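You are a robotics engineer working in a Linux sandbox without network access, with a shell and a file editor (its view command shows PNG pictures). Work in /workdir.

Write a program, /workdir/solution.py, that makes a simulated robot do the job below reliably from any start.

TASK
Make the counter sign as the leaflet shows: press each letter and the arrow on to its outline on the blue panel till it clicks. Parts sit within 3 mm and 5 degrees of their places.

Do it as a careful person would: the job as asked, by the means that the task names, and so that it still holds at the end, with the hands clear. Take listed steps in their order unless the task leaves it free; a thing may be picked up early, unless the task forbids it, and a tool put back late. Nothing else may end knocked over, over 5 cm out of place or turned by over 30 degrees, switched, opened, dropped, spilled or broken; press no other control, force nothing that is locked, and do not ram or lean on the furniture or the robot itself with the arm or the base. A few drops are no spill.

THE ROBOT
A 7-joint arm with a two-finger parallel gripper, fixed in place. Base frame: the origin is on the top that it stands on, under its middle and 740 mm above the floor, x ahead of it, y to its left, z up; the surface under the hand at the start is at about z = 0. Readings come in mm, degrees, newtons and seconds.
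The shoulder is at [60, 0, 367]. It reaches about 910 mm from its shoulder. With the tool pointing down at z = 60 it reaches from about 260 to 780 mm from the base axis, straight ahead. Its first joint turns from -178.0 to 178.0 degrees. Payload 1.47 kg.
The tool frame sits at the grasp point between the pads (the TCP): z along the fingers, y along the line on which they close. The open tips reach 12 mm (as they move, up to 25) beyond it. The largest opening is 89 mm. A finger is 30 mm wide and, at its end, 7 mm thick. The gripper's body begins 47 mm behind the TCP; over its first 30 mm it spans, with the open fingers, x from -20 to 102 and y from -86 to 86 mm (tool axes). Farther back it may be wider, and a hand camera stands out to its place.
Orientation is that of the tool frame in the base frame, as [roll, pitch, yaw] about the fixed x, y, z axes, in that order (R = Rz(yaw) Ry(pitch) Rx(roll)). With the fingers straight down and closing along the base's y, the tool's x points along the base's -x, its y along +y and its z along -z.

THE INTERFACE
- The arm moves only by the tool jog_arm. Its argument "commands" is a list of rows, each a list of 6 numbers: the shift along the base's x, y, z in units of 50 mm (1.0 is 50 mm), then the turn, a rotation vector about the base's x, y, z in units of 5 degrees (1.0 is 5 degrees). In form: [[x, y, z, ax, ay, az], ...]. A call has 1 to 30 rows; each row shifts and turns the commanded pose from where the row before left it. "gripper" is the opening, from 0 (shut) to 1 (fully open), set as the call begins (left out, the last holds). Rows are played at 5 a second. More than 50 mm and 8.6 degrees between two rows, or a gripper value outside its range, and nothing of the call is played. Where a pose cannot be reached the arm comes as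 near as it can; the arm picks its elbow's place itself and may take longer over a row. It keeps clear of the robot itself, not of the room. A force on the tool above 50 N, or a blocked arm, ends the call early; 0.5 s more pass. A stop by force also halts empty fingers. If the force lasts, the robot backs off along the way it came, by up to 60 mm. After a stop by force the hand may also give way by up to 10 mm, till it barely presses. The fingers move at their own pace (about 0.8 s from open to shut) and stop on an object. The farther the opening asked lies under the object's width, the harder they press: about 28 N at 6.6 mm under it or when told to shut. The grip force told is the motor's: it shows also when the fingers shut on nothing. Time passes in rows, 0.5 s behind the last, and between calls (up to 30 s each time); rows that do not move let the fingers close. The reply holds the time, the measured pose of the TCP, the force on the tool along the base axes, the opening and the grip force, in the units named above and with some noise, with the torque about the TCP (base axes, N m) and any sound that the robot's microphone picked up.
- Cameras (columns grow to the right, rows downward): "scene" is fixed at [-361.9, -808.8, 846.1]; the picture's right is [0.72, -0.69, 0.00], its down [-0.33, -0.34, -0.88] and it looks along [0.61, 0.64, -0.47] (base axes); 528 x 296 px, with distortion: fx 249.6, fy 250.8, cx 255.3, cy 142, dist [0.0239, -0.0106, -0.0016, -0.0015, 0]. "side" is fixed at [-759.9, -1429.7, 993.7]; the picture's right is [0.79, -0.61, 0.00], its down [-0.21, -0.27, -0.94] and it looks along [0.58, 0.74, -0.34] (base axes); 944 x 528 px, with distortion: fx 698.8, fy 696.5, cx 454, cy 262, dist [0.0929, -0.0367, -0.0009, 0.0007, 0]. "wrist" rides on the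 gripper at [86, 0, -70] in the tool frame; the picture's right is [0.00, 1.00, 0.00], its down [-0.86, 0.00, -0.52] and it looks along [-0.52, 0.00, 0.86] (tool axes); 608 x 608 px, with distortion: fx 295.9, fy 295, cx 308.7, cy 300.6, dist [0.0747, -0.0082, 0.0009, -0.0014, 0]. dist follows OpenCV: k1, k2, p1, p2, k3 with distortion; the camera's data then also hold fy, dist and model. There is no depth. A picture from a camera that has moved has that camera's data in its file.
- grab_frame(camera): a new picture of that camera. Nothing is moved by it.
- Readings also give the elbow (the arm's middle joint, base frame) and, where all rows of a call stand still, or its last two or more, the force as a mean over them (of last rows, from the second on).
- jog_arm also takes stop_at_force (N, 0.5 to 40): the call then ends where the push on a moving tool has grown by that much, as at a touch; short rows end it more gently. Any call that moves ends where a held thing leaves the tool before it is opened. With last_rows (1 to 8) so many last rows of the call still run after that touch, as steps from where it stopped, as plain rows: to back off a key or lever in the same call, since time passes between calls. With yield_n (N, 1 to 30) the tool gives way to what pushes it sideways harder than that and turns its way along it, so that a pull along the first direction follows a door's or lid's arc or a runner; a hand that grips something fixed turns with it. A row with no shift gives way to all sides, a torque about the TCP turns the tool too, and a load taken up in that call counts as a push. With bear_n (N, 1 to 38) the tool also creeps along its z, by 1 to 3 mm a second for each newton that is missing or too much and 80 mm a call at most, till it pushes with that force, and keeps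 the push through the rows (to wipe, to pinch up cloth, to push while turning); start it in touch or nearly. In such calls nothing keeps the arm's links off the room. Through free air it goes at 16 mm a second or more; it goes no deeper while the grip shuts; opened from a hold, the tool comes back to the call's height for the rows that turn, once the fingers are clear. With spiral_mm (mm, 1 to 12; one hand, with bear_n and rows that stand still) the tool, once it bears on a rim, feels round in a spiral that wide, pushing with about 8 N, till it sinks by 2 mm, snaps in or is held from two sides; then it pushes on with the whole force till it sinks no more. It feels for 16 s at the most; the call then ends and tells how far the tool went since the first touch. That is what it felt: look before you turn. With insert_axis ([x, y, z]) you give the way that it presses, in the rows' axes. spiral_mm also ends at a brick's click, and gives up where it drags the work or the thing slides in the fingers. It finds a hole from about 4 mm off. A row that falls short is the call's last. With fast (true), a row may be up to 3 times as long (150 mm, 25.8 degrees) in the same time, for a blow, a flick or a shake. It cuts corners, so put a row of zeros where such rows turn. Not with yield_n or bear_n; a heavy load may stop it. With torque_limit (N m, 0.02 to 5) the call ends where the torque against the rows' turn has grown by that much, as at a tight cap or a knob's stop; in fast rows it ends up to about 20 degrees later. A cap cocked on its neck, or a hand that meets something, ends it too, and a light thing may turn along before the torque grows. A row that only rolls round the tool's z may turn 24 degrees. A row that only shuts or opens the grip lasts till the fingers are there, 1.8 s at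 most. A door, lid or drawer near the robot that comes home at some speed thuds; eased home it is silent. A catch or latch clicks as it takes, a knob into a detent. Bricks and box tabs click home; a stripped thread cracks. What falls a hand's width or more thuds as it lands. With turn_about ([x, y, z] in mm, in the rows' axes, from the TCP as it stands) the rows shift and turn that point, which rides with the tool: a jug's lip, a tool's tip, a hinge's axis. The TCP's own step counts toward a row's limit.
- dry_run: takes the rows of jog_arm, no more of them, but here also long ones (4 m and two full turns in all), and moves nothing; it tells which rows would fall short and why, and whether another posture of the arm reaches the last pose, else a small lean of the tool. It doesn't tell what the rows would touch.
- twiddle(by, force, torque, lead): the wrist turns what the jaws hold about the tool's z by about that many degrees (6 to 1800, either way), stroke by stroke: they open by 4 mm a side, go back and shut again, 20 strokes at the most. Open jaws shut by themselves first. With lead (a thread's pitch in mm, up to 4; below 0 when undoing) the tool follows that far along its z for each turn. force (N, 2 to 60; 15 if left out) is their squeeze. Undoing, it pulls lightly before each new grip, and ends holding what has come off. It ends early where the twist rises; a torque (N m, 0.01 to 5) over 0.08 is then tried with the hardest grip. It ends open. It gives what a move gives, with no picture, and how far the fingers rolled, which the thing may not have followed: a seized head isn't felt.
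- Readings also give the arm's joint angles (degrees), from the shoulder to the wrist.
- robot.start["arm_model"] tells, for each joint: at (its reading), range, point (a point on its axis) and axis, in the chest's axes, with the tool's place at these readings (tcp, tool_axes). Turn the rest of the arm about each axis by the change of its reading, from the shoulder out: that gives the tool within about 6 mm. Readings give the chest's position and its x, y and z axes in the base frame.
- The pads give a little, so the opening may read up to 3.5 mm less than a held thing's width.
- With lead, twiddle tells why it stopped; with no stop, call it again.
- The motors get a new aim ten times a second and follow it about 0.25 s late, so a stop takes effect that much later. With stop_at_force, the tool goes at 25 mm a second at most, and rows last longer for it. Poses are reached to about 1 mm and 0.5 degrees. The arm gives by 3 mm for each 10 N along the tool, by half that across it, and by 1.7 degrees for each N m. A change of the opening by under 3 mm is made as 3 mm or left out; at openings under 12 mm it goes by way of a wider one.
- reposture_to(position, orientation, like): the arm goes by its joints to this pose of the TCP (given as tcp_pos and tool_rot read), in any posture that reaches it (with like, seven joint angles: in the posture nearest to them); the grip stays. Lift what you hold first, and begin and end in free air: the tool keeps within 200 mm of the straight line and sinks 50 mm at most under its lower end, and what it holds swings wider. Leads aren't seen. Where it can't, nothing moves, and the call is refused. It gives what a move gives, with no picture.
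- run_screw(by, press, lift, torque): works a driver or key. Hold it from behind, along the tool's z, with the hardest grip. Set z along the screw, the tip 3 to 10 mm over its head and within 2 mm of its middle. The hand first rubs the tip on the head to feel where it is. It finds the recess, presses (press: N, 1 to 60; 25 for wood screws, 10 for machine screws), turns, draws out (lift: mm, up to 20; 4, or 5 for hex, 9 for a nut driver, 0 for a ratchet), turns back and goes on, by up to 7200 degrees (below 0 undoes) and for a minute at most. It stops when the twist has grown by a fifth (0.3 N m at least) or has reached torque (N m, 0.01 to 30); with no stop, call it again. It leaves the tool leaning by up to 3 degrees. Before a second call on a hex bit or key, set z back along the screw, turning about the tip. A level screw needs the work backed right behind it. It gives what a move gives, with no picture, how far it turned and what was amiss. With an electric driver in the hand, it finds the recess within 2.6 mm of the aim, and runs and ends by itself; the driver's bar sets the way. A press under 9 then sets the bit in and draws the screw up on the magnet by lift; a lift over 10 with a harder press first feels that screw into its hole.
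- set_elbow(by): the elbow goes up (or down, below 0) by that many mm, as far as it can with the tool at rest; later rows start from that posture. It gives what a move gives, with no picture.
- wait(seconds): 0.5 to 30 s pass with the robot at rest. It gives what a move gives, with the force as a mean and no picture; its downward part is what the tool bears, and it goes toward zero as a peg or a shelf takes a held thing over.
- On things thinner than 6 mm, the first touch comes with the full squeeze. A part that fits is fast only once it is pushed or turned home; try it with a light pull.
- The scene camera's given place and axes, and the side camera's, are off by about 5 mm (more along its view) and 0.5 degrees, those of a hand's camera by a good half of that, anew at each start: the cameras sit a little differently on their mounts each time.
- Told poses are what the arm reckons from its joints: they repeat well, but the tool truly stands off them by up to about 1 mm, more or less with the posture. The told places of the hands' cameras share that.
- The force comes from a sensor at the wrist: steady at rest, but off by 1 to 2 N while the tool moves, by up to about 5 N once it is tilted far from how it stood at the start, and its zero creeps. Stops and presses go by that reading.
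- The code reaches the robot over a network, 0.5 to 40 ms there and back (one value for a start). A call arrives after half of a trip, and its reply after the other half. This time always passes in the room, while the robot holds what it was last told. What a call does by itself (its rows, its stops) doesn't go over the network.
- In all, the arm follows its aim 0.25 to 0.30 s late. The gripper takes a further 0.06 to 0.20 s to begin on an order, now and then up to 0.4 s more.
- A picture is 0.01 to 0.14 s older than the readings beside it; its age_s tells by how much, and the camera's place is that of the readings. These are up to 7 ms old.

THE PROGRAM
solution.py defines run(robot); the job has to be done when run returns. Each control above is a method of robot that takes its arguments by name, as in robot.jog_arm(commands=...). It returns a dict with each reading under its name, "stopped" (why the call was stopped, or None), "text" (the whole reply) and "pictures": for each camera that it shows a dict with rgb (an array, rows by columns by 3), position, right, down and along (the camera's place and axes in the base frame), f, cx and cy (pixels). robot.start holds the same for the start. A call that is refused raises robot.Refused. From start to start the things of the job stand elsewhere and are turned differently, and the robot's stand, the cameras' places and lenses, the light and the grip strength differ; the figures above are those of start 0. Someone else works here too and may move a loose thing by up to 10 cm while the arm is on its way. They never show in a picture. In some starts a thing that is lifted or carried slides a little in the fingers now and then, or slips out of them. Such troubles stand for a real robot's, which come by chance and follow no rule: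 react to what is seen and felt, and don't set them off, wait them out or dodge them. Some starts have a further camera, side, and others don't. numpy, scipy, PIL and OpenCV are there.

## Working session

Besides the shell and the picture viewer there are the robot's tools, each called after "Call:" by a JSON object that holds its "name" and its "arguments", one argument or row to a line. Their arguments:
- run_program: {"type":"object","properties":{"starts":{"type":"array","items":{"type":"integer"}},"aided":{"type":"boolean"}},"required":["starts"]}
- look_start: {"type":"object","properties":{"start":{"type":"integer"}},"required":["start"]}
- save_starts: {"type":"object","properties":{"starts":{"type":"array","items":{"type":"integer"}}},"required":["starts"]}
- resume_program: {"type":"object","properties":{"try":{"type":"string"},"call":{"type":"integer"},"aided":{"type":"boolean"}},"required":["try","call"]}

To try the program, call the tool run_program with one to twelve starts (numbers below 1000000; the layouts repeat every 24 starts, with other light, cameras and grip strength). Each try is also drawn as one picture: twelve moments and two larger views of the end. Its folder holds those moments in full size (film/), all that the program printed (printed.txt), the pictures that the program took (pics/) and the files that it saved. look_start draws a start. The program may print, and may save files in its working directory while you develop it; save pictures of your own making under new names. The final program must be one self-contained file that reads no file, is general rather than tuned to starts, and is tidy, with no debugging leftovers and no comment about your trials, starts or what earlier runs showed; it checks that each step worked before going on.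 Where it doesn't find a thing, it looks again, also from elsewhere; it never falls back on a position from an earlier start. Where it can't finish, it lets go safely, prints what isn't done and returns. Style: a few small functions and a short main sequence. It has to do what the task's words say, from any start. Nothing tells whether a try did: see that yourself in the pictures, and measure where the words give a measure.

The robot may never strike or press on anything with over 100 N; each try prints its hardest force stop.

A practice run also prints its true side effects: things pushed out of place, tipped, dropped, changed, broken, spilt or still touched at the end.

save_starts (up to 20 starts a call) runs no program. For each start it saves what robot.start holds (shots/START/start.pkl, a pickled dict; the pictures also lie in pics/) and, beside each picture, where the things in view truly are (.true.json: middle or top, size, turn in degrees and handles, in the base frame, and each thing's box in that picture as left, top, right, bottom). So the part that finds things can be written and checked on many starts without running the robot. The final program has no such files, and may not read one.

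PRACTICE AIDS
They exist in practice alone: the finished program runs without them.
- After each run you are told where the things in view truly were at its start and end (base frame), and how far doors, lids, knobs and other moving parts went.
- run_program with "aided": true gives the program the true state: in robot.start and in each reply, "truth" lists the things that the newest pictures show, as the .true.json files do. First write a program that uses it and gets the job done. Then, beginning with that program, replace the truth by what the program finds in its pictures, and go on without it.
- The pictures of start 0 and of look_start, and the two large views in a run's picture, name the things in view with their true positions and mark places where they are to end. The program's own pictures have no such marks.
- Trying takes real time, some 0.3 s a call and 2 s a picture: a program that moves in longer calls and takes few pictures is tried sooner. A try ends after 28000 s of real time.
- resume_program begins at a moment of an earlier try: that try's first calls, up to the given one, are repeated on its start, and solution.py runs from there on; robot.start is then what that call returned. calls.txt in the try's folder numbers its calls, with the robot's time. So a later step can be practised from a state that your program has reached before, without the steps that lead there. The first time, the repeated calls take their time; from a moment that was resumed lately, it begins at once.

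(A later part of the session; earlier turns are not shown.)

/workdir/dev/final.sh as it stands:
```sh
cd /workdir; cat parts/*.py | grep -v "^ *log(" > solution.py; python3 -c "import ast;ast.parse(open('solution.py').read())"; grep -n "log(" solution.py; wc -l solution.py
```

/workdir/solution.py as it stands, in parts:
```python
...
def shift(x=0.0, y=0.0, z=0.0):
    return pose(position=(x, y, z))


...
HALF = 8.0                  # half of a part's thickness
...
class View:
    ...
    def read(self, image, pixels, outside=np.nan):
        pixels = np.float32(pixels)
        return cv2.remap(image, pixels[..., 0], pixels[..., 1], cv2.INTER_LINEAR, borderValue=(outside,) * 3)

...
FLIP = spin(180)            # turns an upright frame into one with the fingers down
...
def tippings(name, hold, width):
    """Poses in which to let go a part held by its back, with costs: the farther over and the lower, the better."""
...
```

```bash
cd /workdir; sh dev/final.sh; for f in runs/029_*/log.txt; do echo $f; grep -E "leant|blocked|force on the tool|above 50|PRINT|Traceback" $f | cut -c1-330; done
```

```text
1350 solution.py
runs/029_start1227/log.txt
PRINT P: the part slipped out of the fingers
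  [82] jog_ {'commands': 9, 'stop_at_force': 5} t=146.7 p=[483.7, -105.7, 54.3] r=[179.9, 0.2, -74.0] F=[-0.2, -0.1, 2.1] M=[-0.05, -0.09, 0.01] w=0.0/21.9 q=[-8, 28, -5, 134, 8, 18, 54] stopped in row 9: the force on the tool changed by as much as was asked; the commanded pose now lies on the row's line, as far along as the too
  [109] jog_ {'commands': 8, 'stop_at_force': 8} t=175.2 p=[535.6, -69.1, 38.7] r=[179.8, -0.4, 35.1] F=[-0.5, -0.1, 0.8] M=[-0.01, -0.04, 0.0] w=52.1/27.1 q=[-23, 36, 13, 124, -20, 22, -29] stopped in row 8: the force on the tool changed by as much as was asked; the commanded pose now lies on the row's line, as far along as the
  [117] jog_ {'commands': 9, 'stop_at_force': 5} t=184.1 p=[536.3, -69.4, 54.3] r=[-179.9, -0.1, 31.3] F=[-0.2, -0.4, 0.6] M=[-0.01, -0.04, 0.0] w=0.0/21.4 q=[-24, 33, 14, 124, -18, 24, -27] stopped in row 9: the force on the tool changed by as much as was asked; the commanded pose now lies on the row's line, as far along as the
  [149] jog_ {'commands': 8, 'stop_at_force': 8} t=218.1 p=[589.1, -33.8, 41.5] r=[-179.9, -0.4, 34.1] F=[-1.4, -1.2, 0.6] M=[-0.07, -0.01, 0.01] w=52.1/27.9 q=[-10, 40, 6, 113, -8, 27, -33] stopped in row 8: the force on the tool changed by as much as was asked; the commanded pose now lies on the row's line, as far along as the
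  [157] jog_ {'commands': 9, 'stop_at_force': 5} t=227.4 p=[589.9, -33.7, 54.5] r=[180.0, 0.1, 36.6] F=[-0.2, 0.5, 0.7] M=[-0.07, 0.0, 0.0] w=0.0/22.3 q=[-10, 38, 6, 113, -8, 29, -34] stopped in row 9: the force on the tool changed by as much as was asked; the commanded pose now lies on the row's line, as far along as the tool g
  [188] jog_ {'commands': 8, 'stop_at_force': 8} t=260.9 p=[641.0, 2.7, 39.6] r=[179.9, -1.5, -55.8] F=[-0.2, 0.1, -0.1] M=[0.0, -0.04, 0.0] w=46.7/27.4 q=[3, 47, -3, 100, 2, 32, 56] stopped in row 8: the force on the tool changed by as much as was asked; the commanded pose now lies on the row's line, as far along as the tool go
  [196] jog_ {'commands': 9, 'stop_at_force': 5} t=269.7 p=[643.4, 2.7, 54.6] r=[-179.8, 0.0, -49.6] F=[-0.2, 0.1, 0.5] M=[-0.01, -0.01, 0.0] w=0.0/22.4 q=[1, 45, -1, 99, 2, 35, 49] stopped in row 9: the force on the tool changed by as much as was asked; the commanded pose now lies on the row's line, as far along as the tool got
  [235] jog_ {'commands': 9, 'stop_at_force': 5} t=318.2 p=[528.0, -173.5, 54.4] r=[-179.9, -0.1, -80.1] F=[-0.5, 0.0, 0.7] M=[0.02, -0.05, 0.0] w=0.0/21.7 q=[-31, 35, 10, 121, -14, 25, 69] stopped in row 9: the force on the tool changed by as much as was asked; the commanded pose now lies on the row's line, as far along as the 
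  [275] jog_ {'commands': 9, 'stop_at_force': 5} t=364.6 p=[581.8, -136.7, 54.5] r=[179.6, 0.1, -74.8] F=[-0.1, 0.3, 0.5] M=[-0.04, -0.02, -0.01] w=0.0/22.9 q=[-23, 40, 9, 110, -11, 31, 68] stopped in row 9: the force on the tool changed by as much as was asked; the commanded pose now lies on the row's line, as far along as the 
  [302] jog_ {'commands': 8, 'stop_at_force': 8} t=395.6 p=[629.7, -95.2, 42.2] r=[179.6, 12.1, -55.4] F=[-0.4, 0.1, 0.9] M=[0.01, -0.01, -0.03] w=42.0/27.6 q=[-24, 52, 14, 89, -5, 49, 45] stopped in row 8: the force on the tool changed by as much as was asked; the commanded pose now lies on the row's line, as far along as the t
  [310] jog_ {'commands': 9, 'stop_at_force': 5} t=404.7 p=[634.5, -99.3, 54.7] r=[-179.8, 0.1, -49.9] F=[0.2, 0.0, 0.0] M=[0.0, 0.01, -0.01] w=0.0/21.9 q=[-19, 46, 10, 99, -12, 36, 47] stopped in row 9: the force on the tool changed by as much as was asked; the commanded pose now lies on the row's line, as far along as the tool
  [341] jog_ {'commands': 8, 'stop_at_force': 8} t=438.3 p=[688.2, -62.7, 43.7] r=[-179.2, 2.7, 34.1] F=[-0.1, 0.1, -0.7] M=[-0.01, 0.04, -0.01] w=52.1/27.7 q=[-20, 59, 20, 79, -25, 50, -26] stopped in row 8: the force on the tool changed by as much as was asked; the commanded pose now lies on the row's line, as far along as the
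  [349] jog_ {'commands': 9, 'stop_at_force': 5} t=447.9 p=[687.7, -62.8, 54.6] r=[179.8, 0.2, 34.1] F=[-0.2, 0.1, 1.0] M=[0.01, -0.01, -0.02] w=0.0/21.8 q=[-21, 56, 20, 83, -24, 45, -26] stopped in row 9: the force on the tool changed by as much as was asked; the commanded pose now lies on the row's line, as far along as the to
PRINT The sign is made: all parts have clicked home.
runs/029_start1228/log.txt
  [43] jog_ {'commands': 8, 'stop_at_force': 8} t=76.2 p=[379.6, -188.0, 41.0] r=[-179.7, -0.5, -42.9] F=[0.2, 0.0, -0.4] M=[0.09, 0.0, 0.0] w=41.9/28.3 q=[-6, 26, -17, 146, 39, 12, -17] stopped in row 8: the force on the tool changed by as much as was asked; the commanded pose now lies on the row's line, as far along as the too
  [51] jog_ {'commands': 9, 'stop_at_force': 5} t=85.8 p=[388.0, -193.1, 52.9] r=[-179.6, 0.0, -40.8] F=[0.1, -0.2, 0.8] M=[0.03, 0.0, 0.0] w=0.0/21.6 q=[-4, 24, -21, 144, 35, 15, -16] stopped in row 9: the force on the tool changed by as much as was asked; the commanded pose now lies on the row's line, as far along as the tool 
  [77] jog_ {'commands': 8, 'stop_at_force': 8} t=114.3 p=[429.3, -148.2, 39.7] r=[-180.0, 0.0, -133.4] F=[0.0, 0.1, 0.4] M=[0.0, -0.01, 0.02] w=52.0/27.9 q=[5, 29, -21, 140, 39, 16, 83] stopped in row 8: the force on the tool changed by as much as was asked; the commanded pose now lies on the row's line, as far along as the too
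  [85] jog_ {'commands': 9, 'stop_at_force': 5} t=124.6 p=[431.8, -147.0, 53.0] r=[-180.0, 0.0, -81.7] F=[-0.3, 0.3, 0.8] M=[0.01, 0.0, 0.01] w=0.0/22.4 q=[-2, 25, -16, 141, 25, 16, 41] stopped in row 9: the force on the tool changed by as much as was asked; the commanded pose now lies on the row's line, as far along as the tool
  [117] jog_ {'commands': 8, 'stop_at_force': 8} t=160.3 p=[473.5, -101.5, 39.8] r=[179.5, 0.4, 47.0] F=[-0.2, -0.3, -0.1] M=[0.0, -0.01, 0.01] w=52.0/27.7 q=[12, 32, -20, 135, 34, 18, -85] stopped in row 8: the force on the tool changed by as much as was asked; the commanded pose now lies on the row's line, as far along as the 
  [166] jog_ {'commands': 9, 'stop_at_force': 5} t=219.9 p=[519.2, -52.3, 53.0] r=[179.9, 0.1, -66.8] F=[0.2, -0.3, 0.4] M=[0.01, 0.02, 0.02] w=0.0/22.7 q=[-12, 30, 5, 129, -7, 21, 65] stopped in row 9: the force on the tool changed by as much as was asked; the commanded pose now lies on the row's line, as far along as the tool 
  [200] jog_ {'commands': 9, 'stop_at_force': 5} t=258.3 p=[445.1, -248.1, 52.9] r=[-179.9, -0.1, -42.8] F=[-0.1, 0.4, 0.6] M=[-0.03, 0.02, 0.02] w=0.0/22.1 q=[-40, 30, 6, 130, -9, 20, 17] stopped in row 9: the force on the tool changed by as much as was asked; the commanded pose now lies on the row's line, as far along as the t
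  [232] jog_ {'commands': 9, 'stop_at_force': 5} t=295.1 p=[490.4, -201.0, 52.9] r=[-179.9, -0.1, -85.4] F=[0.0, 0.0, -0.2] M=[-0.02, -0.01, 0.02] w=0.0/23.0 q=[-19, 32, -5, 126, 7, 22, 55] stopped in row 9: the force on the tool changed by as much as was asked; the commanded pose now lies on the row's line, as far along as the 
  [265] jog_ {'commands': 8, 'stop_at_force': 8} t=333.5 p=[524.4, -146.8, 43.8] r=[178.0, -22.2, -42.8] F=[1.8, 0.2, 1.4] M=[-0.01, 0.12, 0.0] w=41.9/27.3 q=[5, 38, -27, 128, -72, -4, 102] stopped in row 8: the force on the tool changed by as much as was asked; the commanded pose now lies on the row's line, as far along as the 
  [306] jog_ {'commands': 8, 'stop_at_force': 8} t=377.6 p=[575.7, -108.3, 40.0] r=[-179.7, 0.2, 46.5] F=[-0.1, -0.1, -0.2] M=[0.0, 0.01, 0.02] w=52.0/28.1 q=[-23, 41, 11, 113, -15, 28, -48] stopped in row 8: the force on the tool changed by as much as was asked; the commanded pose now lies on the row's line, as far along as the
  [314] jog_ {'commands': 9, 'stop_at_force': 5} t=386.5 p=[577.5, -108.1, 53.0] r=[-179.9, -0.2, 38.4] F=[-0.2, 0.0, 0.3] M=[-0.04, -0.01, 0.02] w=0.0/17.4 q=[-22, 39, 10, 113, -13, 29, -42] stopped in row 9: the force on the tool changed by as much as was asked; the commanded pose now lies on the row's line, as far along as th
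PRINT The sign is made: all parts have clicked home.
runs/029_start1232/log.txt
  [42] jog_ {'commands': 8, 'stop_at_force': 8} t=78.5 p=[568.9, -134.0, 41.5] r=[179.6, -0.8, -29.1] F=[0.0, 0.5, -0.2] M=[0.0, 0.05, 0.01] w=34.0/27.7 q=[5, 42, -19, 113, 26, 28, -3] stopped in row 8: the force on the tool changed by as much as was asked; the commanded pose now lies on the row's line, as far along as the tool 
  [50] jog_ {'commands': 9, 'stop_at_force': 5} t=87.2 p=[582.1, -130.2, 53.6] r=[-179.8, -0.1, -23.9] F=[0.6, 0.2, 0.7] M=[-0.02, 0.04, 0.0] w=0.0/23.2 q=[4, 41, -18, 110, 24, 32, -6] stopped in row 9: the force on the tool changed by as much as was asked; the commanded pose now lies on the row's line, as far along as the tool 
  [74] jog_ {'commands': 8, 'stop_at_force': 8} t=110.7 p=[527.3, -99.4, 39.3] r=[179.9, 0.4, -30.2] F=[0.0, 0.3, 0.4] M=[-0.04, 0.02, 0.0] w=52.2/27.8 q=[8, 36, -18, 124, 27, 24, -1] stopped in row 8: the force on the tool changed by as much as was asked; the commanded pose now lies on the row's line, as far along as the tool g
  [82] jog_ {'commands': 9, 'stop_at_force': 5} t=119.8 p=[528.3, -98.1, 53.7] r=[179.8, -0.2, -31.6] F=[-0.2, 0.1, 0.5] M=[0.03, 0.01, 0.0] w=0.0/22.6 q=[10, 34, -19, 124, 26, 25, 2] stopped in row 9: the force on the tool changed by as much as was asked; the commanded pose now lies on the row's line, as far along as the tool g
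  [134] jog_ {'commands': 9, 'stop_at_force': 5} t=181.5 p=[472.2, -65.1, 53.5] r=[-179.8, 0.1, -68.9] F=[0.3, 0.1, 0.5] M=[-0.01, 0.06, 0.0] w=0.0/22.8 q=[-8, 26, -1, 139, 2, 16, 58] stopped in row 9: the force on the tool changed by as much as was asked; the commanded pose now lies on the row's line, as far along as the tool g
  [164] jog_ {'commands': 8, 'stop_at_force': 8} t=216.3 p=[415.1, -34.4, 41.9] r=[177.7, -1.4, 59.9] F=[0.2, -0.2, 0.4] M=[-0.03, 0.08, 0.01] w=47.4/27.5 q=[-29, 24, 14, 149, -46, 7, -31] stopped in row 8: the force on the tool changed by as much as was asked; the commanded pose now lies on the row's line, as far along as the t
  [172] jog_ {'commands': 9, 'stop_at_force': 5} t=224.6 p=[416.2, -34.8, 53.4] r=[-179.8, 0.0, 54.5] F=[0.0, 0.1, 1.2] M=[-0.03, 0.06, 0.0] w=0.0/21.9 q=[-35, 22, 22, 148, -37, 14, -32] stopped in row 9: the force on the tool changed by as much as was asked; the commanded pose now lies on the row's line, as far along as the too
PRINT H: it cannot be seated as held
  [198] jog_ {'commands': 12, 'stop_at_force': 4} t=261.0 p=[269.1, 329.7, 28.2] r=[-179.4, -62.1, -90.9] F=[0.2, 1.2, -0.2] M=[-0.07, 0.01, -0.03] w=42.5/27.7 q=[66, 65, 4, 80, -21, 96, 171] stopped in row 12: the force on the tool changed by as much as was asked; the commanded pose now lies on the row's line, as far along as t
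  [225] jog_ {'commands': 8, 'stop_at_force': 8} t=294.6 p=[622.6, -61.9, 40.7] r=[-179.9, 0.1, -29.9] F=[0.6, -0.3, -0.3] M=[0.06, 0.09, 0.01] w=52.2/27.6 q=[-12, 45, 6, 103, -7, 32, 28] stopped in row 8: the force on the tool changed by as much as was asked; the commanded pose now lies on the row's line, as far along as the to
  [233] jog_ {'commands': 9, 'stop_at_force': 5} t=303.4 p=[622.2, -60.9, 53.5] r=[179.7, -0.2, -26.0] F=[0.5, 0.5, 0.9] M=[-0.05, 0.06, 0.01] w=0.0/19.5 q=[-12, 43, 6, 104, -8, 33, 25] stopped in row 9: the force on the tool changed by as much as was asked; the commanded pose now lies on the row's line, as far along as the tool
  [268] jog_ {'commands': 9, 'stop_at_force': 5} t=341.4 p=[567.7, -29.1, 53.6] r=[179.9, 0.1, 56.7] F=[0.7, -0.1, 1.1] M=[0.01, 0.12, 0.01] w=0.0/20.2 q=[-9, 36, 5, 118, -7, 26, -55] stopped in row 9: the force on the tool changed by as much as was asked; the commanded pose now lies on the row's line, as far along as the tool g
  [293] jog_ {'commands': 8, 'stop_at_force': 8} t=367.5 p=[508.3, -3.5, 42.5] r=[179.5, 12.0, 60.3] F=[0.3, 0.2, 0.6] M=[-0.06, 0.1, -0.01] w=42.2/27.9 q=[-2, 33, 4, 125, -26, 30, -36] stopped in row 8: the force on the tool changed by as much as was asked; the commanded pose now lies on the row's line, as far along as the tool
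  [301] jog_ {'commands': 9, 'stop_at_force': 5} t=376.9 p=[511.9, 3.0, 53.6] r=[-180.0, -0.4, 60.1] F=[0.5, 0.1, 0.3] M=[0.01, 0.11, 0.01] w=0.0/21.5 q=[-12, 30, 11, 131, -15, 20, -49] stopped in row 9: the force on the tool changed by as much as was asked; the commanded pose now lies on the row's line, as far along as the tool
  [329] jog_ {'commands': 8, 'stop_at_force': 8} t=405.0 p=[455.1, 35.2, 40.7] r=[-179.5, 0.0, -29.7] F=[0.3, 0.5, 0.6] M=[-0.05, 0.13, 0.01] w=52.2/27.6 q=[1, 26, 3, 143, -4, 11, 38] stopped in row 8: the force on the tool changed by as much as was asked; the commanded pose now lies on the row's line, as far along as the tool g
  [337] jog_ {'commands': 9, 'stop_at_force': 5} t=414.3 p=[456.3, 35.6, 53.7] r=[180.0, 0.1, -24.6] F=[0.6, 0.1, 0.7] M=[-0.02, 0.13, 0.01] w=0.0/21.5 q=[1, 24, 4, 143, -6, 14, 34] stopped in row 9: the force on the tool changed by as much as was asked; the commanded pose now lies on the row's line, as far along as the tool got
PRINT The sign is made: all parts have clicked home.
runs/029_start1236/log.txt
  [43] jog_ {'commands': 8, 'stop_at_force': 8} t=78.3 p=[445.9, -3.0, 40.1] r=[-179.8, -0.3, -39.9] F=[-0.7, 0.7, 0.6] M=[-0.01, 0.07, -0.03] w=33.9/28.1 q=[26, 28, -20, 142, 40, 14, 10] stopped in row 8: the force on the tool changed by as much as was asked; the commanded pose now lies on the row's line, as far along as the to
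  [51] jog_ {'commands': 9, 'stop_at_force': 5} t=87.2 p=[433.9, -3.6, 53.8] r=[-179.7, 0.0, -40.7] F=[0.1, 0.2, 0.2] M=[-0.03, 0.03, -0.01] w=0.0/22.7 q=[29, 24, -22, 146, 38, 15, 12] stopped in row 9: the force on the tool changed by as much as was asked; the commanded pose now lies on the row's line, as far along as the tool 
  [78] jog_ {'commands': 8, 'stop_at_force': 8} t=115.4 p=[483.2, -45.4, 39.0] r=[179.7, 0.1, -39.5] F=[-0.2, 0.0, 0.2] M=[0.01, 0.02, -0.01] w=51.8/28.3 q=[15, 31, -17, 135, 29, 18, 12] stopped in row 8: the force on the tool changed by as much as was asked; the commanded pose now lies on the row's line, as far along as the too
  [86] jog_ {'commands': 9, 'stop_at_force': 5} t=124.3 p=[483.0, -45.3, 53.7] r=[-179.7, 0.0, -36.0] F=[0.1, -0.5, 0.5] M=[0.06, 0.01, -0.01] w=0.0/22.1 q=[16, 28, -18, 136, 27, 19, 10] stopped in row 9: the force on the tool changed by as much as was asked; the commanded pose now lies on the row's line, as far along as the too
  [127] jog_ {'commands': 9, 'stop_at_force': 5} t=170.2 p=[532.0, -88.0, 53.7] r=[179.7, 0.0, 39.7] F=[-0.1, 0.1, 0.4] M=[0.02, -0.01, 0.02] w=0.0/22.7 q=[6, 34, -15, 125, 21, 24, -65] stopped in row 9: the force on the tool changed by as much as was asked; the commanded pose now lies on the row's line, as far along as the tool
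  [165] jog_ {'commands': 9, 'stop_at_force': 5} t=211.4 p=[581.5, -127.2, 53.5] r=[-179.7, 0.0, 46.0] F=[0.1, -0.5, 0.2] M=[0.06, -0.01, -0.01] w=0.0/21.8 q=[-4, 40, -10, 111, 13, 30, -69] stopped in row 9: the force on the tool changed by as much as was asked; the commanded pose now lies on the row's line, as far along as the 
< truncated lines 57-110 >
... 1, the hardest at 50 N | stopped in row 9: the force on the tool changed by as much as was asked; the commanded pose now lies on
  [267] jog_ {'commands': 8, 'stop_at_force': 8} t=320.6 p=[502.2, -19.5, 40.5] r=[179.8, 0.3, -134.8] F=[-0.3, 0.2, 0.0] M=[-0.01, -0.03, 0.02] w=41.9/27.9 q=[13, 32, -12, 132, 22, 18, 116] stops so far: 1, the hardest at 50 N | stopped in row 8: the force on the tool changed by as much as was asked; the commanded pose now lies
  [276] jog_ {'commands': 9, 'stop_at_force': 5} t=331.9 p=[506.5, -14.3, 53.5] r=[-180.0, 0.1, -61.7] F=[-0.1, -0.1, 0.6] M=[-0.03, -0.06, 0.01] w=0.0/22.9 q=[2, 29, -3, 132, 5, 19, 56] stops so far: 1, the hardest at 50 N | stopped in row 9: the force on the tool changed by as much as was asked; the commanded pose now lies on 
  [311] jog_ {'commands': 9, 'stop_at_force': 5} t=365.6 p=[462.1, 31.7, 53.8] r=[179.9, 0.0, -45.6] F=[-0.4, 0.0, 0.7] M=[-0.04, -0.09, 0.01] w=0.0/22.1 q=[10, 24, -4, 142, 7, 15, 45] stops so far: 1, the hardest at 50 N | stopped in row 9: the force on the tool changed by as much as was asked; the commanded pose now lies on th
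PRINT The sign is made: all parts have clicked home.
runs/029_start1244/log.txt
PRINT P: the part slipped out of the fingers
  [63] jog_ {'commands': 8, 'stop_at_force': 8} t=116.0 p=[571.2, -200.9, 41.9] r=[178.9, -1.0, 46.0] F=[-0.6, 0.5, 0.5] M=[-0.09, 0.01, -0.02] w=42.1/27.9 q=[-37, 44, 16, 109, -21, 29, -54] stopped in row 8: the force on the tool changed by as much as was asked; the commanded pose now lies on the row's line, as far along as the
  [71] jog_ {'commands': 9, 'stop_at_force': 5} t=124.7 p=[576.8, -196.5, 53.8] r=[-179.7, -0.1, 39.3] F=[-0.3, 0.3, 0.7] M=[-0.04, -0.03, -0.01] w=0.0/22.0 q=[-35, 43, 15, 107, -18, 33, -48] stopped in row 9: the force on the tool changed by as much as was asked; the commanded pose now lies on the row's line, as far along as th
  [106] jog_ {'commands': 9, 'stop_at_force': 5} t=160.1 p=[532.1, -150.2, 53.9] r=[-179.9, 0.0, -47.7] F=[0.2, 0.3, 0.8] M=[-0.06, -0.05, -0.02] w=0.0/23.2 q=[-15, 34, -2, 122, 4, 24, 28] stopped in row 9: the force on the tool changed by as much as was asked; the commanded pose now lies on the row's line, as far along as the t
  [138] jog_ {'commands': 8, 'stop_at_force': 8} t=195.0 p=[470.1, -116.5, 43.0] r=[-180.0, 12.6, 75.3] F=[-1.1, -1.1, 0.5] M=[-0.09, -0.12, 0.0] w=40.0/27.2 q=[-13, 29, -1, 134, -36, 21, -56] stopped in row 8: the force on the tool changed by as much as was asked; the commanded pose now lies on the row's line, as far along as t
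  [146] jog_ {'commands': 9, 'stop_at_force': 5} t=205.2 p=[486.3, -105.5, 53.9] r=[179.8, 0.1, 46.2] F=[0.0, 0.4, 0.3] M=[-0.07, 0.01, 0.0] w=0.0/21.4 q=[-22, 28, 7, 134, -10, 18, -52] stopped in row 9: the force on the tool changed by as much as was asked; the commanded pose now lies on the row's line, as far along as the tool
PRINT arrow: it cannot be seated as held
PRINT arrow: there is no room to lay it down
PRINT arrow: there is no room to lay it down
  [172] jog_ {'commands': 12, 'stop_at_force': 4} t=238.0 p=[440.5, -59.4, 36.1] r=[179.8, 0.3, -134.6] F=[0.9, 1.3, 1.3] M=[-0.11, -0.07, -0.02] w=46.8/27.5 q=[10, 27, -13, 143, 32, 12, 102] stopped in row 11: the force on the tool changed by as much as was asked; the commanded pose now lies on the row's line, as far along as t
  [200] jog_ {'commands': 8, 'stop_at_force': 8} t=278.8 p=[440.9, -60.2, 41.8] r=[-179.5, -0.6, 44.8] F=[-0.2, 0.6, 0.2] M=[-0.1, 0.0, -0.01] w=46.8/27.1 q=[1, 25, -7, 144, 19, 12, -69] stopped in row 8: the force on the tool changed by as much as was asked; the commanded pose now lies on the row's line, as far along as the too
  [208] jog_ {'commands': 9, 'stop_at_force': 5} t=287.2 p=[441.2, -59.5, 53.8] r=[180.0, 0.1, 41.2] F=[-0.3, 0.3, 0.5] M=[-0.02, 0.0, 0.0] w=0.0/23.2 q=[4, 23, -10, 145, 16, 13, -62] stopped in row 9: the force on the tool changed by as much as was asked; the commanded pose now lies on the row's line, as far along as the tool g
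  [244] jog_ {'commands': 9, 'stop_at_force': 5} t=326.2 p=[634.2, -140.1, 53.9] r=[179.7, 0.0, -43.6] F=[-0.5, 0.3, 1.0] M=[-0.04, -0.05, -0.01] w=0.0/22.4 q=[-11, 47, -3, 97, 3, 37, 28] stopped in row 9: the force on the tool changed by as much as was asked; the commanded pose now lies on the row's line, as far along as the to
  [275] jog_ {'commands': 8, 'stop_at_force': 8} t=359.0 p=[590.0, -93.7, 42.8] r=[-180.0, 23.7, -4.3] F=[-1.6, 0.4, -0.9] M=[-0.03, -0.06, 0.0] w=64.1/27.3 q=[-13, 56, 6, 80, -7, 68, -1] stopped in row 8: the force on the tool changed by as much as was asked; the commanded pose now lies on the row's line, as far along as the to
  [284] jog_ {'commands': 9, 'stop_at_force': 5} t=379.7 p=[585.6, -95.2, 53.9] r=[-179.9, 0.0, 0.1] F=[-0.3, 0.4, 0.2] M=[-0.05, -0.05, -0.02] w=0.0/19.9 q=[-17, 39, 6, 112, -8, 29, -5] stopped in row 9: the force on the tool changed by as much as was asked; the commanded pose now lies on the row's line, as far along as the too
  [311] jog_ {'commands': 8, 'stop_at_force': 8} t=408.1 p=[535.7, -55.9, 41.6] r=[-179.7, 12.4, 45.6] F=[-1.5, 0.6, 0.6] M=[-0.08, -0.12, 0.01] w=42.1/27.7 q=[-15, 38, 11, 116, -27, 38, -29] stopped in row 8: the force on the tool changed by as much as was asked; the commanded pose now lies on the row's line, as far along as th
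  [319] jog_ {'commands': 9, 'stop_at_force': 5} t=417.1 p=[540.5, -49.5, 54.2] r=[-179.8, -0.1, 43.9] F=[-0.5, 0.1, 0.1] M=[-0.01, -0.07, 0.0] w=0.0/21.7 q=[-22, 34, 15, 124, -20, 25, -36] stopped in row 9: the force on the tool changed by as much as was asked; the commanded pose now lies on the row's line, as far along as the 
  [358] jog_ {'commands': 9, 'stop_at_force': 5} t=457.9 p=[496.1, -5.0, 53.9] r=[179.9, -0.2, 59.5] F=[-0.1, 0.2, 0.6] M=[-0.02, -0.01, -0.02] w=0.0/21.7 q=[-6, 27, 4, 135, -6, 18, -56] stopped in row 9: the force on the tool changed by as much as was asked; the commanded pose now lies on the row's line, as far along as the too
PRINT The sign is made: all parts have clicked home.
runs/029_start1245/log.txt
  [42] jog_ {'commands': 8, 'stop_at_force': 8} t=80.2 p=[488.0, -183.0, 42.1] r=[178.8, -0.5, 43.6] F=[-0.5, 0.0, 0.2] M=[-0.04, 0.0, -0.01] w=41.9/27.4 q=[-10, 33, -11, 128, 18, 18, -80] stopped in row 8: the force on the tool changed by as much as was asked; the commanded pose now lies on the row's line, as far along as the t
  [50] jog_ {'commands': 9, 'stop_at_force': 5} t=88.9 p=[493.0, -175.9, 54.0] r=[-179.9, 0.5, 38.0] F=[-0.1, 0.2, 0.7] M=[-0.03, -0.04, 0.01] w=0.0/22.2 q=[-7, 32, -13, 127, 17, 23, -72] stopped in row 9: the force on the tool changed by as much as was asked; the commanded pose now lies on the row's line, as far along as the to
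  [78] jog_ {'commands': 8, 'stop_at_force': 8} t=121.0 p=[466.2, -119.2, 40.3] r=[179.9, 0.0, 61.4] F=[-0.5, 0.9, 0.4] M=[-0.06, -0.04, 0.01] w=45.5/27.5 q=[-38, 31, 17, 135, -31, 17, -55] stopped in row 8: the force on the tool changed by as much as was asked; the commanded pose now lies on the row's line, as far along as the 
  [86] jog_ {'commands': 9, 'stop_at_force': 5} t=130.3 p=[450.2, -129.8, 54.0] r=[180.0, 0.0, 41.8] F=[-0.4, 0.3, 0.7] M=[-0.03, -0.04, 0.01] w=0.0/23.0 q=[-38, 26, 16, 139, -24, 17, -42] stopped in row 9: the force on the tool changed by as much as was asked; the commanded pose now lies on the row's line, as far along as the t
  [124] jog_ {'commands': 8, 'stop_at_force': 8} t=182.2 p=[402.1, -80.2, 41.4] r=[179.9, -21.7, 102.6] F=[-1.0, 0.3, 0.4] M=[0.01, -0.09, -0.02] w=59.7/27.9 q=[-1, 28, -18, 138, 48, 37, -164] stopped in row 8: the force on the tool changed by as much as was asked; the commanded pose now lies on the row's line, as far along as t
  [132] jog_ {'commands': 9, 'stop_at_force': 5} t=192.8 p=[406.8, -81.6, 53.9] r=[-180.0, -0.1, 46.7] F=[-0.5, 0.2, 1.0] M=[-0.04, -0.05, 0.02] w=0.0/22.2 q=[20, 23, -25, 148, 42, 14, -92] stopped in row 9: the force on the tool changed by as much as was asked; the commanded pose now lies on the row's line, as far along as the 
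  [163] jog_ {'commands': 8, 'stop_at_force': 8} t=230.0 p=[362.9, -35.3, 38.3] r=[-178.5, -1.0, -137.5] F=[-0.3, -0.2, 1.1] M=[0.03, -0.07, 0.02] w=47.2/27.6 q=[16, 21, -11, 157, 45, 3, 98] stopped in row 8: the force on the tool changed by as much as was asked; the commanded pose now lies on the row's line, as far along as the
  [172] jog_ {'commands': 9, 'stop_at_force': 5} t=241.2 p=[363.7, -35.0, 53.9] r=[-179.8, 0.4, -66.6] F=[-0.6, 0.0, 0.6] M=[0.02, -0.07, 0.02] w=0.0/21.5 q=[12, 16, -11, 159, 32, 6, 36] stopped in row 9: the force on the tool changed by as much as was asked; the commanded pose now lies on the row's line, as far along as the too
PRINT H: the fingers did not close on it
  [227] jog_ {'commands': 9, 'stop_at_force': 5} t=308.5 p=[552.8, -121.7, 54.1] r=[179.8, 0.0, -43.9] F=[-0.8, 0.1, 0.8] M=[0.0, -0.09, 0.02] w=0.0/21.5 q=[4, 37, -17, 118, 22, 28, 14] stopped in row 9: the force on the tool changed by as much as was asked; the commanded pose now lies on the row's line, as far along as the tool
  [255] jog_ {'commands': 8, 'stop_at_force': 8} t=340.7 p=[505.6, -74.4, 46.2] r=[-174.3, -38.7, -50.4] F=[-0.6, 0.4, -0.3] M=[-0.02, 0.0, 0.02] w=52.5/28.4 q=[31, 46, -20, 145, 36, -35, 34] stopped in row 7: the force on the tool changed by as much as was asked; the commanded pose now lies on the row's line, as far along as th
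  [264] jog_ {'commands': 9, 'stop_at_force': 5} t=352.0 p=[509.6, -76.0, 54.0] r=[-180.0, -0.1, -49.4] F=[-0.5, -0.1, 0.2] M=[0.01, -0.06, 0.02] w=0.0/22.4 q=[14, 32, -21, 129, 28, 23, 19] stopped in row 9: the force on the tool changed by as much as was asked; the commanded pose now lies on the row's line, as far along as the 
  [293] jog_ {'commands': 8, 'stop_at_force': 8} t=385.1 p=[460.1, -34.6, 44.2] r=[180.0, 24.4, 44.1] F=[-1.0, 0.5, 0.2] M=[-0.02, -0.08, 0.04] w=41.9/27.8 q=[24, 35, -21, 125, -5, 41, -35] stopped in row 8: the force on the tool changed by as much as was asked; the commanded pose now lies on the row's line, as far along as the 
  [301] jog_ {'commands': 9, 'stop_at_force': 5} t=395.1 p=[464.6, -27.7, 54.0] r=[-180.0, -0.3, 46.0] F=[-1.0, 0.2, 0.9] M=[-0.02, -0.11, 0.02] w=0.0/23.2 q=[6, 24, -8, 141, 14, 15, -60] stopped in row 9: the force on the tool changed by as much as was asked; the commanded pose now lies on the row's line, as far along as the to
  [326] jog_ {'commands': 8, 'stop_at_force': 8} t=422.2 p=[434.3, 28.5, 42.1] r=[-179.7, 12.5, -136.4] F=[-1.0, -0.1, 1.4] M=[0.01, -0.09, 0.02] w=38.0/27.7 q=[14, 25, -3, 143, 84, 7, 65] stopped in row 8: the force on the tool changed by as much as was asked; the commanded pose now lies on the row's line, as far along as the t
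  [335] jog_ {'commands': 9, 'stop_at_force': 5} t=434.2 p=[422.4, 19.0, 53.9] r=[179.9, 0.1, -56.8] F=[-1.0, -0.2, 1.3] M=[0.02, -0.09, 0.03] w=0.0/21.9 q=[19, 21, -12, 149, 21, 11, 44] stopped in row 9: the force on the tool changed by as much as was asked; the commanded pose now lies on the row's line, as far along as the too
PRINT The sign is made: all parts have clicked home.
runs/029_start1247/log.txt
  [55] jog_ {'commands': 9, 'stop_at_force': 5} t=95.6 p=[271.0, -497.9, 53.0] r=[-179.8, -0.2, -7.1] F=[0.0, 0.2, 0.8] M=[0.02, 0.03, 0.0] w=0.0/20.0 q=[-53, 41, -14, 110, 19, 31, -73] stopped in row 9: the force on the tool changed by as much as was asked; the commanded pose now lies on the row's line, as far along as the tool
PRINT A: the part slipped out of the fingers
  [103] jog_ {'commands': 8, 'stop_at_force': 8} t=144.0 p=[290.2, -434.5, 39.4] r=[-179.9, 0.0, 19.4] F=[0.1, -0.2, 0.5] M=[0.05, 0.06, 0.0] w=45.7/27.4 q=[-53, 36, -8, 122, 12, 23, -90] stopped in row 8: the force on the tool changed by as much as was asked; the commanded pose now lies on the row's line, as far along as the to
  [111] jog_ {'commands': 9, 'stop_at_force': 5} t=153.8 p=[269.8, -433.2, 53.0] r=[-180.0, 0.0, -4.1] F=[-0.1, -0.1, 0.1] M=[0.03, -0.03, 0.01] w=0.0/21.6 q=[-50, 33, -12, 124, 17, 24, -72] stopped in row 9: the force on the tool changed by as much as was asked; the commanded pose now lies on the row's line, as far along as the
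  [153] jog_ {'commands': 9, 'stop_at_force': 5} t=210.1 p=[270.1, -370.3, 53.3] r=[-179.9, 0.1, -0.1] F=[-0.5, 0.2, 0.4] M=[-0.01, -0.07, 0.0] w=0.0/22.7 q=[-43, 28, -14, 136, 22, 18, -76] stopped in row 9: the force on the tool changed by as much as was asked; the commanded pose now lies on the row's line, as far along as the 
  [191] jog_ {'commands': 9, 'stop_at_force': 5} t=250.8 p=[269.3, -305.6, 53.2] r=[179.9, 0.0, -5.4] F=[0.3, 0.0, 1.1] M=[0.06, -0.01, -0.01] w=0.0/21.5 q=[-49, 21, -5, 148, 9, 11, -57] stopped in row 9: the force on the tool changed by as much as was asked; the commanded pose now lies on the row's line, as far along as the too
PRINT H: it cannot be seated as held
PRINT H: the part slipped out of the fingers
  [247] jog_ {'commands': 9, 'stop_at_force': 5} t=316.7 p=[350.5, -495.9, 52.9] r=[-179.8, 0.2, -89.8] F=[-0.2, -0.1, 0.5] M=[0.06, -0.02, 0.01] w=0.0/22.0 q=[-44, 46, -16, 101, 21, 36, 17] stopped in row 9: the force on the tool changed by as much as was asked; the commanded pose now lies on the row's line, as far along as the
  [287] jog_ {'commands': 9, 'stop_at_force': 5} t=359.9 p=[350.2, -434.0, 52.7] r=[180.0, 0.0, -115.9] F=[-0.1, -0.3, 0.8] M=[0.06, -0.01, 0.0] w=0.0/22.1 q=[-57, 37, 1, 115, -1, 27, 61] stopped in row 9: the force on the tool changed by as much as was asked; the commanded pose now lies on the row's line, as far along as the to
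PRINT R: the fingers did not close on it
  [331] jog_ {'commands': 8, 'stop_at_force': 8} t=414.1 p=[350.5, -367.4, 41.6] r=[-179.3, -12.3, -90.1] F=[-0.6, -0.1, 1.2] M=[0.1, -0.02, 0.02] w=51.8/27.8 q=[-56, 32, 1, 131, -49, 9, 83] stopped in row 8: the force on the tool changed by as much as was asked; the commanded pose now lies on the row's line, as far along as the
  [339] jog_ {'commands': 9, 'stop_at_force': 5} t=423.7 p=[350.5, -369.1, 53.2] r=[-179.9, -0.3, -91.7] F=[-0.4, 0.1, 2.7] M=[0.1, -0.02, 0.0] w=0.0/21.4 q=[-72, 33, 18, 127, -25, 23, 58] stopped in row 9: the force on the tool changed by as much as was asked; the commanded pose now lies on the row's line, as far along as the t
  [380] jog_ {'commands': 9, 'stop_at_force': 5} t=471.4 p=[351.4, -305.2, 53.4] r=[180.0, -0.2, 13.9] F=[-0.1, -0.4, 0.7] M=[0.06, -0.01, 0.0] w=0.0/20.6 q=[-47, 26, 0, 138, 0, 16, -60] stopped in row 9: the force on the tool changed by as much as was asked; the commanded pose now lies on the row's line, as far along as the too
PRINT The sign is made: all parts have clicked home.
```

```bash
cd /workdir && grep -c -E "leant|blocked" runs/029_*/log.txt | tr '\n' ' '; echo; grep -m1 -B4 "hardest at" runs/029_start1243/log.txt | cut -c1-300; echo; grep -m1 -A2 "hardest at" runs/029_start1243/log.txt | tail -2| cut -c1-220; echo; grep -B14 -A14 "arrow: it cannot be seated" runs/029_start1244/log.txt | cut -c1-190
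```

```text
runs/029_start1227/log.txt:0 runs/029_start1228/log.txt:0 runs/029_start1232/log.txt:0 runs/029_start1236/log.txt:0 runs/029_start1238/log.txt:0 runs/029_start1240/log.txt:0 runs/029_start1243/log.txt:0 runs/029_start1244/log.txt:0 runs/029_start1245/log.txt:0 runs/029_start1247/log.txt:0 
  [132] jog_ {'commands': 6} t=173.7 p=[451.1, -70.9, 78.3] r=[-180.0, 0.1, 49.6] F=[-0.2, 0.2, 0.0] M=[-0.02, -0.04, 0.01] w=0.0/22.3 q=[-19, 19, 7, 144, -8, 18, -54] 
  [133] jog_ {'commands': 9, 'stop_at_force': 5} t=176.2 p=[450.6, -70.4, 53.5] r=[-180.0, 0.1, 49.8] F=[-0.1, 0.2, 0.5] M=[-0.01, -0.03, 0.0] w=0.0/22.1 q=[-17, 24, 6, 143, -9, 14, -53] stopped in row 9: the force on the tool changed by as much as was asked; the commanded pose now lies on the row's
touch [ 0.4  -0.32 -0.78 -0.   -0.1  -0.09] 0.0
  [134] jog_ {'commands': 2} t=177.1 p=[450.8, -70.6, 53.7] r=[-179.9, 0.1, 49.7] F=[-0.3, 0.4, 1.7] M=[-0.04, -0.02, 0.02] w=0.0/21.6 q=[-18, 24, 6, 143, -9, 14, -53] 
  [135] jog_ {'commands': 2} t=178.3 p=[450.0, -70.4, 52.7] r=[-179.7, 0.0, 49.7] F=[-0.2, 0.1, 0.1] M=[-0.02, -0.03, 0.01] w=0.0/21.9 q=[-18, 24, 6, 143, -9, 14, -53] heard: snap | stops so far: 1, the hardest at 50 N | stopped in row 2: the force on the tool passed its limit at 50 N (the readings 

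pressed [ 0.01 -0.78  0.02  0.3   0.    0.01] [-0.2  0.1  0.1] 1
  [136] jog_ {'commands': 4} t=179.6 p=[450.1, -70.6, 117.7] r=[-179.8, 0.0, 49.7] F=[-0.4, 0.4, -0.3] M=[-0.04, -0.05, 0.01] w=0.0/21.7 q=[-21, 11, 10, 144, -4, 25, -57] stops so far: 1, the hardest at 50 N

  [161] jog_ {'commands': 8, 'stop_at_force': 5} t=221.9 p=[326.1, 133.1, 32.6] r=[180.0, 0.1, 59.9] F=[0.1, 0.7, 0.0] M=[-0.1, 0.03, -0.02] w=61.6/0.1 q=[19, 21, 0, 159, -30, 0, -10] 
grasp off [-0.25  0.33  0.74 -0.08  0.09 -0.22]
  [162] jog_ {'commands': 1, 'gripper': 0.0} t=223.5 p=[326.2, 133.0, 32.6] r=[180.0, 0.1, 59.9] F=[0.0, 0.4, 0.0] M=[-0.07, 0.01, -0.02] w=46.8/28.3 q=[19, 21, 0, 159, -31, 0, -10] mean for
width 46.8 47.0
  [163] jog_ {'commands': 3} t=224.7 p=[325.8, 132.6, 67.6] r=[180.0, 0.2, 59.9] F=[0.1, 0.2, -0.3] M=[-0.04, 0.01, -0.02] w=46.8/28.1 q=[6, 11, 15, 162, -22, 8, -17] 
  [164] dry every row is in reach
  [165] jog_ {'commands': 8} t=226.8 p=[356.9, 81.8, 67.8] r=[179.7, 0.4, 6.5] F=[-0.4, 0.6, -0.1] M=[-0.1, -0.06, 0.0] w=46.8/27.3 q=[9, 12, 5, 160, -8, 9, 15] 
  [166] jog_ {'commands': 8} t=229.1 p=[386.4, 30.6, 67.5] r=[179.7, -0.2, -46.4] F=[-0.2, 0.5, 0.0] M=[-0.07, -0.03, -0.01] w=46.8/26.9 q=[12, 14, -5, 157, 6, 10, 48] 
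  [167] jog_ {'commands': 7} t=231.2 p=[412.9, -14.7, 67.5] r=[-179.7, 0.0, -90.8] F=[-0.6, 0.0, 0.2] M=[0.0, -0.09, -0.01] w=46.8/26.3 q=[14, 17, -13, 152, 18, 12, 75] 
  [168] jog_ {'commands': 7} t=233.2 p=[439.9, -59.5, 68.1] r=[179.7, 0.2, -134.3] F=[0.0, 0.5, 0.2] M=[-0.08, 0.0, -0.01] w=46.8/26.7 q=[15, 21, -20, 145, 26, 17, 106] 
  [169] grab
held [-0.02 -0.55  3.51 -2.64 -0.47  0.47] 0.7532806341096047
panel [537.7  -99.78  12.07  -0.14  -0.09 135.28] 0.7787995564213802
lineup 30.0 3.688199519974495 2.719871458026311
PRINT arrow: it cannot be seated as held
  [170] jog_ {'commands': 1} t=234.0 p=[439.6, -59.3, 68.1] r=[179.7, 0.1, -134.2] F=[-0.1, 0.7, 0.0] M=[-0.11, -0.01, -0.01] w=46.8/27.2 q=[15, 21, -20, 145, 26, 17, 106] mean force: [-0.18
PRINT arrow: there is no room to lay it down
  [171] jog_ {'commands': 1} t=235.0 p=[439.6, -59.3, 68.1] r=[179.7, 0.1, -134.2] F=[-0.3, 0.5, 0.1] M=[-0.08, -0.03, -0.01] w=46.8/26.5 q=[15, 21, -20, 145, 26, 17, 106] mean force: [-0.2,
PRINT arrow: there is no room to lay it down
  [172] jog_ {'commands': 12, 'stop_at_force': 4} t=238.0 p=[440.5, -59.4, 36.1] r=[179.8, 0.3, -134.6] F=[0.9, 1.3, 1.3] M=[-0.11, -0.07, -0.02] w=46.8/27.5 q=[10, 27, -13, 143, 32, 12, 102
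  [173] jog_ {'commands': 1, 'gripper': 0.68} t=239.1 p=[439.7, -59.4, 35.7] r=[179.8, 0.3, -134.6] F=[-0.1, 0.8, 0.2] M=[-0.12, -0.02, 0.0] w=60.8/0.1 q=[10, 27, -13, 143, 32, 12, 101] mean
  [174] jog_ {'commands': 4} t=240.5 p=[440.1, -59.5, 82.4] r=[179.8, 0.3, -134.6] F=[-0.2, 0.6, 0.3] M=[-0.09, -0.03, -0.02] w=60.8/0.0 q=[18, 18, -23, 146, 23, 19, 108] 
  [175] jog_ {'commands': 1, 'gripper': 1.0} t=241.7 p=[440.1, -59.5, 82.3] r=[179.8, 0.3, -134.6] F=[0.0, 0.6, 0.2] M=[-0.09, 0.0, -0.02] w=88.9/0.1 q=[18, 18, -23, 146, 23, 19, 108] mean f
  [176] dry every row is in reach
  [177] jog_ {'commands': 5} t=243.2 p=[439.0, -58.0, 127.7] r=[-179.7, -0.2, -96.7] F=[-0.1, 0.5, 0.0] M=[-0.07, 0.0, -0.01] w=88.9/0.0 q=[17, 8, -24, 147, 7, 25, 83] 
  [178] jog_ {'commands': 5} t=244.7 p=[439.0, -56.4, 172.4] r=[179.8, 0.0, -58.6] F=[-0.4, 0.6, 0.2] M=[-0.07, -0.06, -0.01] w=88.9/0.0 q=[14, 0, -23, 146, 0, 34, 50] 
  [179] grab
  scan E [394.54  73.07  15.55   0.28   0.    48.55] 0 0.9 True 1
  scan arrow [ 412.75 -108.46   23.72  -94.92   21.97  -49.36] 93 0.41 False 0
```

```bash
cd /workdir && for s in 1238 1240 1245 1247; do echo == $s; grep -E "PRINT|^grasp off|^width|scan (arrow|R|H) |^seen|^hover" runs/029_start$s/log.txt | grep -B4 -A3 -E "met something|did not close" | cut -c1-130; done; grep -n "def resting_ways" -A5 parts/g_job.py
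```

```text
== 1238
  scan arrow [348.9  153.58  16.67  -0.03   0.37 140.41] 0 0.88 True 1
  scan R [273.81 112.75  17.8    0.37   0.2  126.95] 0 0.88 True 1
hover arrow [348.55 153.36  15.67   0.22   0.65 140.05] 1 0.9280964865224377 1.0807400144893633 0.4640919389328759
grasp off [  0.2    0.06 -12.56   0.11   0.13  -0.15]
PRINT arrow: the fingers met something beside it
  scan arrow [344.99 175.77  14.2  171.71   6.68 -36.07] 156 0.28 False 1
  scan R [273.6  112.31  17.41   0.5    0.25 126.93] 0 0.9 True 1
  scan H [464.99  36.89  16.78   0.03  -0.01 127.05] 0 0.14 False 0
== 1240
PRINT R: the part slipped out of the fingers
  scan R [271.4  -13.23  17.27   0.14   0.08 102.34] 0 0.86 True 0
hover R [270.77 -13.28  17.2   -0.16   0.12 102.22] 0 0.7831444528618224 0.6436081069724574 0.2877082785412865
grasp off [  2.27   0.1  -11.7   -0.21  -0.2   -0.31]
PRINT R: the fingers met something beside it
  scan R [251.65  37.61  17.18   0.2    0.02 107.54] 0 0.86 True 0
hover R [251.16  37.94  16.89   0.08  -0.08 107.46] 0 0.8699095058489604 0.6650177130799444 0.15706344806332126
grasp off [-0.45 -0.1   0.77  0.26 -0.11  0.27]
== 1245
width 47.2 47.0
hover H [ 743.78 -315.76   17.54    0.06    0.07  -66.19] 0 0.7892817123066339 0.9777319785536327 0.46414076709226204
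grasp off [-0.56  0.48  0.3   0.06  0.19 -0.39]
width 0.0 42.00000000000001
PRINT H: the fingers did not close on it
  scan H [ 668.78 -282.36   16.26    1.93    1.46  118.48] 2 0.81 True 0
  scan H [ 609.31 -161.88   16.83  -15.19   27.54  149.  ] 23 0.22 False 0
hover H [ 668.96 -282.15   17.05   -0.13    0.1   -61.54] 0 0.7815248500617222 0.831071352207729 179.96219019940386
== 1247
width 38.2 38.0
hover R [ 362.27 -145.13   17.21    0.37   -0.36   23.34] 1 0.8998263128689521 0.7329755061135381 0.2219896784673554
grasp off [ 0.07  0.73  0.01 -0.33 -0.12  0.04]
width 0.0 41.90339440814232
PRINT R: the fingers did not close on it
  scan R [292.8  -82.48  18.06   0.18  -0.02  21.93] 0 0.9 True 0
hover R [292.56 -82.32  17.85   0.16  -0.12  21.88] 0 0.8805304407234917 0.3640167360607923 0.12056609514923125
grasp off [0.12 1.24 0.31 0.44 0.15 0.  ]
367:def resting_ways(name, hold, width):
368-    """How a held part may be left on the table, with costs: flat or, if it is held by its back, tipped over."""
369-    ways = [(shift(z=HALF), 0)] if hold[2, 2] < 0 else [(shift(z=HALF) @ FLIP, 40), *tippings(name, hold, width)]
370-    return [(spin(z=yaw) @ place, cost) for (place, cost), yaw in product(ways, range(0, 360, 20))]
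371-
372-
```

```bash
cd /workdir && python3 - <<'E'
p='parts/g_job.py'; s=open(p).read()
def rep(old,new):
    global s
    assert s.count(old)==1,old; s=s.replace(old,new)
rep('''    ways = [(shift(z=HALF), 0)] if hold[2, 2] < 0 else [(shift(z=HALF) @ FLIP, 40), *tippings(name, hold, width)]
''','''    flat = shift(z=HALF + 4)        # leaves room for fingertips that reach beyond the part
    ways = [(flat, 0)] if hold[2, 2] < 0 else [(flat @ FLIP, 40), *tippings(name, hold, width)]
''')
open(p,'w').write(s)
E
sh dev/final.sh; awk 'length>120' solution.py | wc -l; diff dev/old/final_a.py solution.py; cp solution.py dev/old/final_b.py; md5sum solution.py
```

```text
1351 solution.py
0
540a541
> WRIST_SWINGS = [spin(z=angle) for angle in (-45, 0, 45)]    # the arm may put its wrist this far round the tool
651,652c652,653
<     arm = np.vstack([np.linspace(carry(tool, [0, 0, -130]), flange, 4), np.linspace(flange, wrist, 3),
<                      np.linspace(wrist, elbow, 6)])
---
>     forearms = [np.linspace(carry(tool @ swing @ inverse(tool), wrist), elbow, 6) for swing in WRIST_SWINGS]
>     arm = np.vstack([np.linspace(carry(tool, [0, 0, -130]), flange, 4), *forearms])
1088a1090,1095
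> def seatings(bench, hold, width, spared=None):
>     """A hold on the next part with the cost of seating it so; an H is the same half turned, which gives two."""
>     holds = [hold, spin(z=180) @ hold] if STEPS[bench.done][0] == "H" else [hold]
>     return [(hold, bench.effort(bench.seat() @ hold, width + SET_GAPE, spared)) for hold in holds]
> 
> 
1099c1106
<             onward = min(bench.effort(bench.seat() @ pinch.tool, pinch.width + SET_GAPE, part) + 0.5 * pinch.cost, 7)
---
>             onward = min(7, *(cost + 0.5 * pinch.cost for _, cost in seatings(bench, pinch.tool, pinch.width, part)))
1194a1202,1203
>         arm.hold = cheapest(((hold, cost + turning(arm.tool, bench.seat() @ hold))
>                              for hold, cost in seatings(bench, arm.hold, arm.width)), "it cannot be seated as held")
1196,1197d1204
<         if bench.effort(goal, arm.width + SET_GAPE) == np.inf:
<             raise Trouble("it cannot be seated as it is held")
1273c1280,1281
<     ways = [(shift(z=HALF), 0)] if hold[2, 2] < 0 else [(shift(z=HALF) @ FLIP, 40), *tippings(name, hold, width)]
---
>     flat = shift(z=HALF + 4)        # leaves room for fingertips that reach beyond the part
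>     ways = [(flat, 0)] if hold[2, 2] < 0 else [(flat @ FLIP, 40), *tippings(name, hold, width)]
29367b365a69a0feee25cb399f9526bf  solution.py
```

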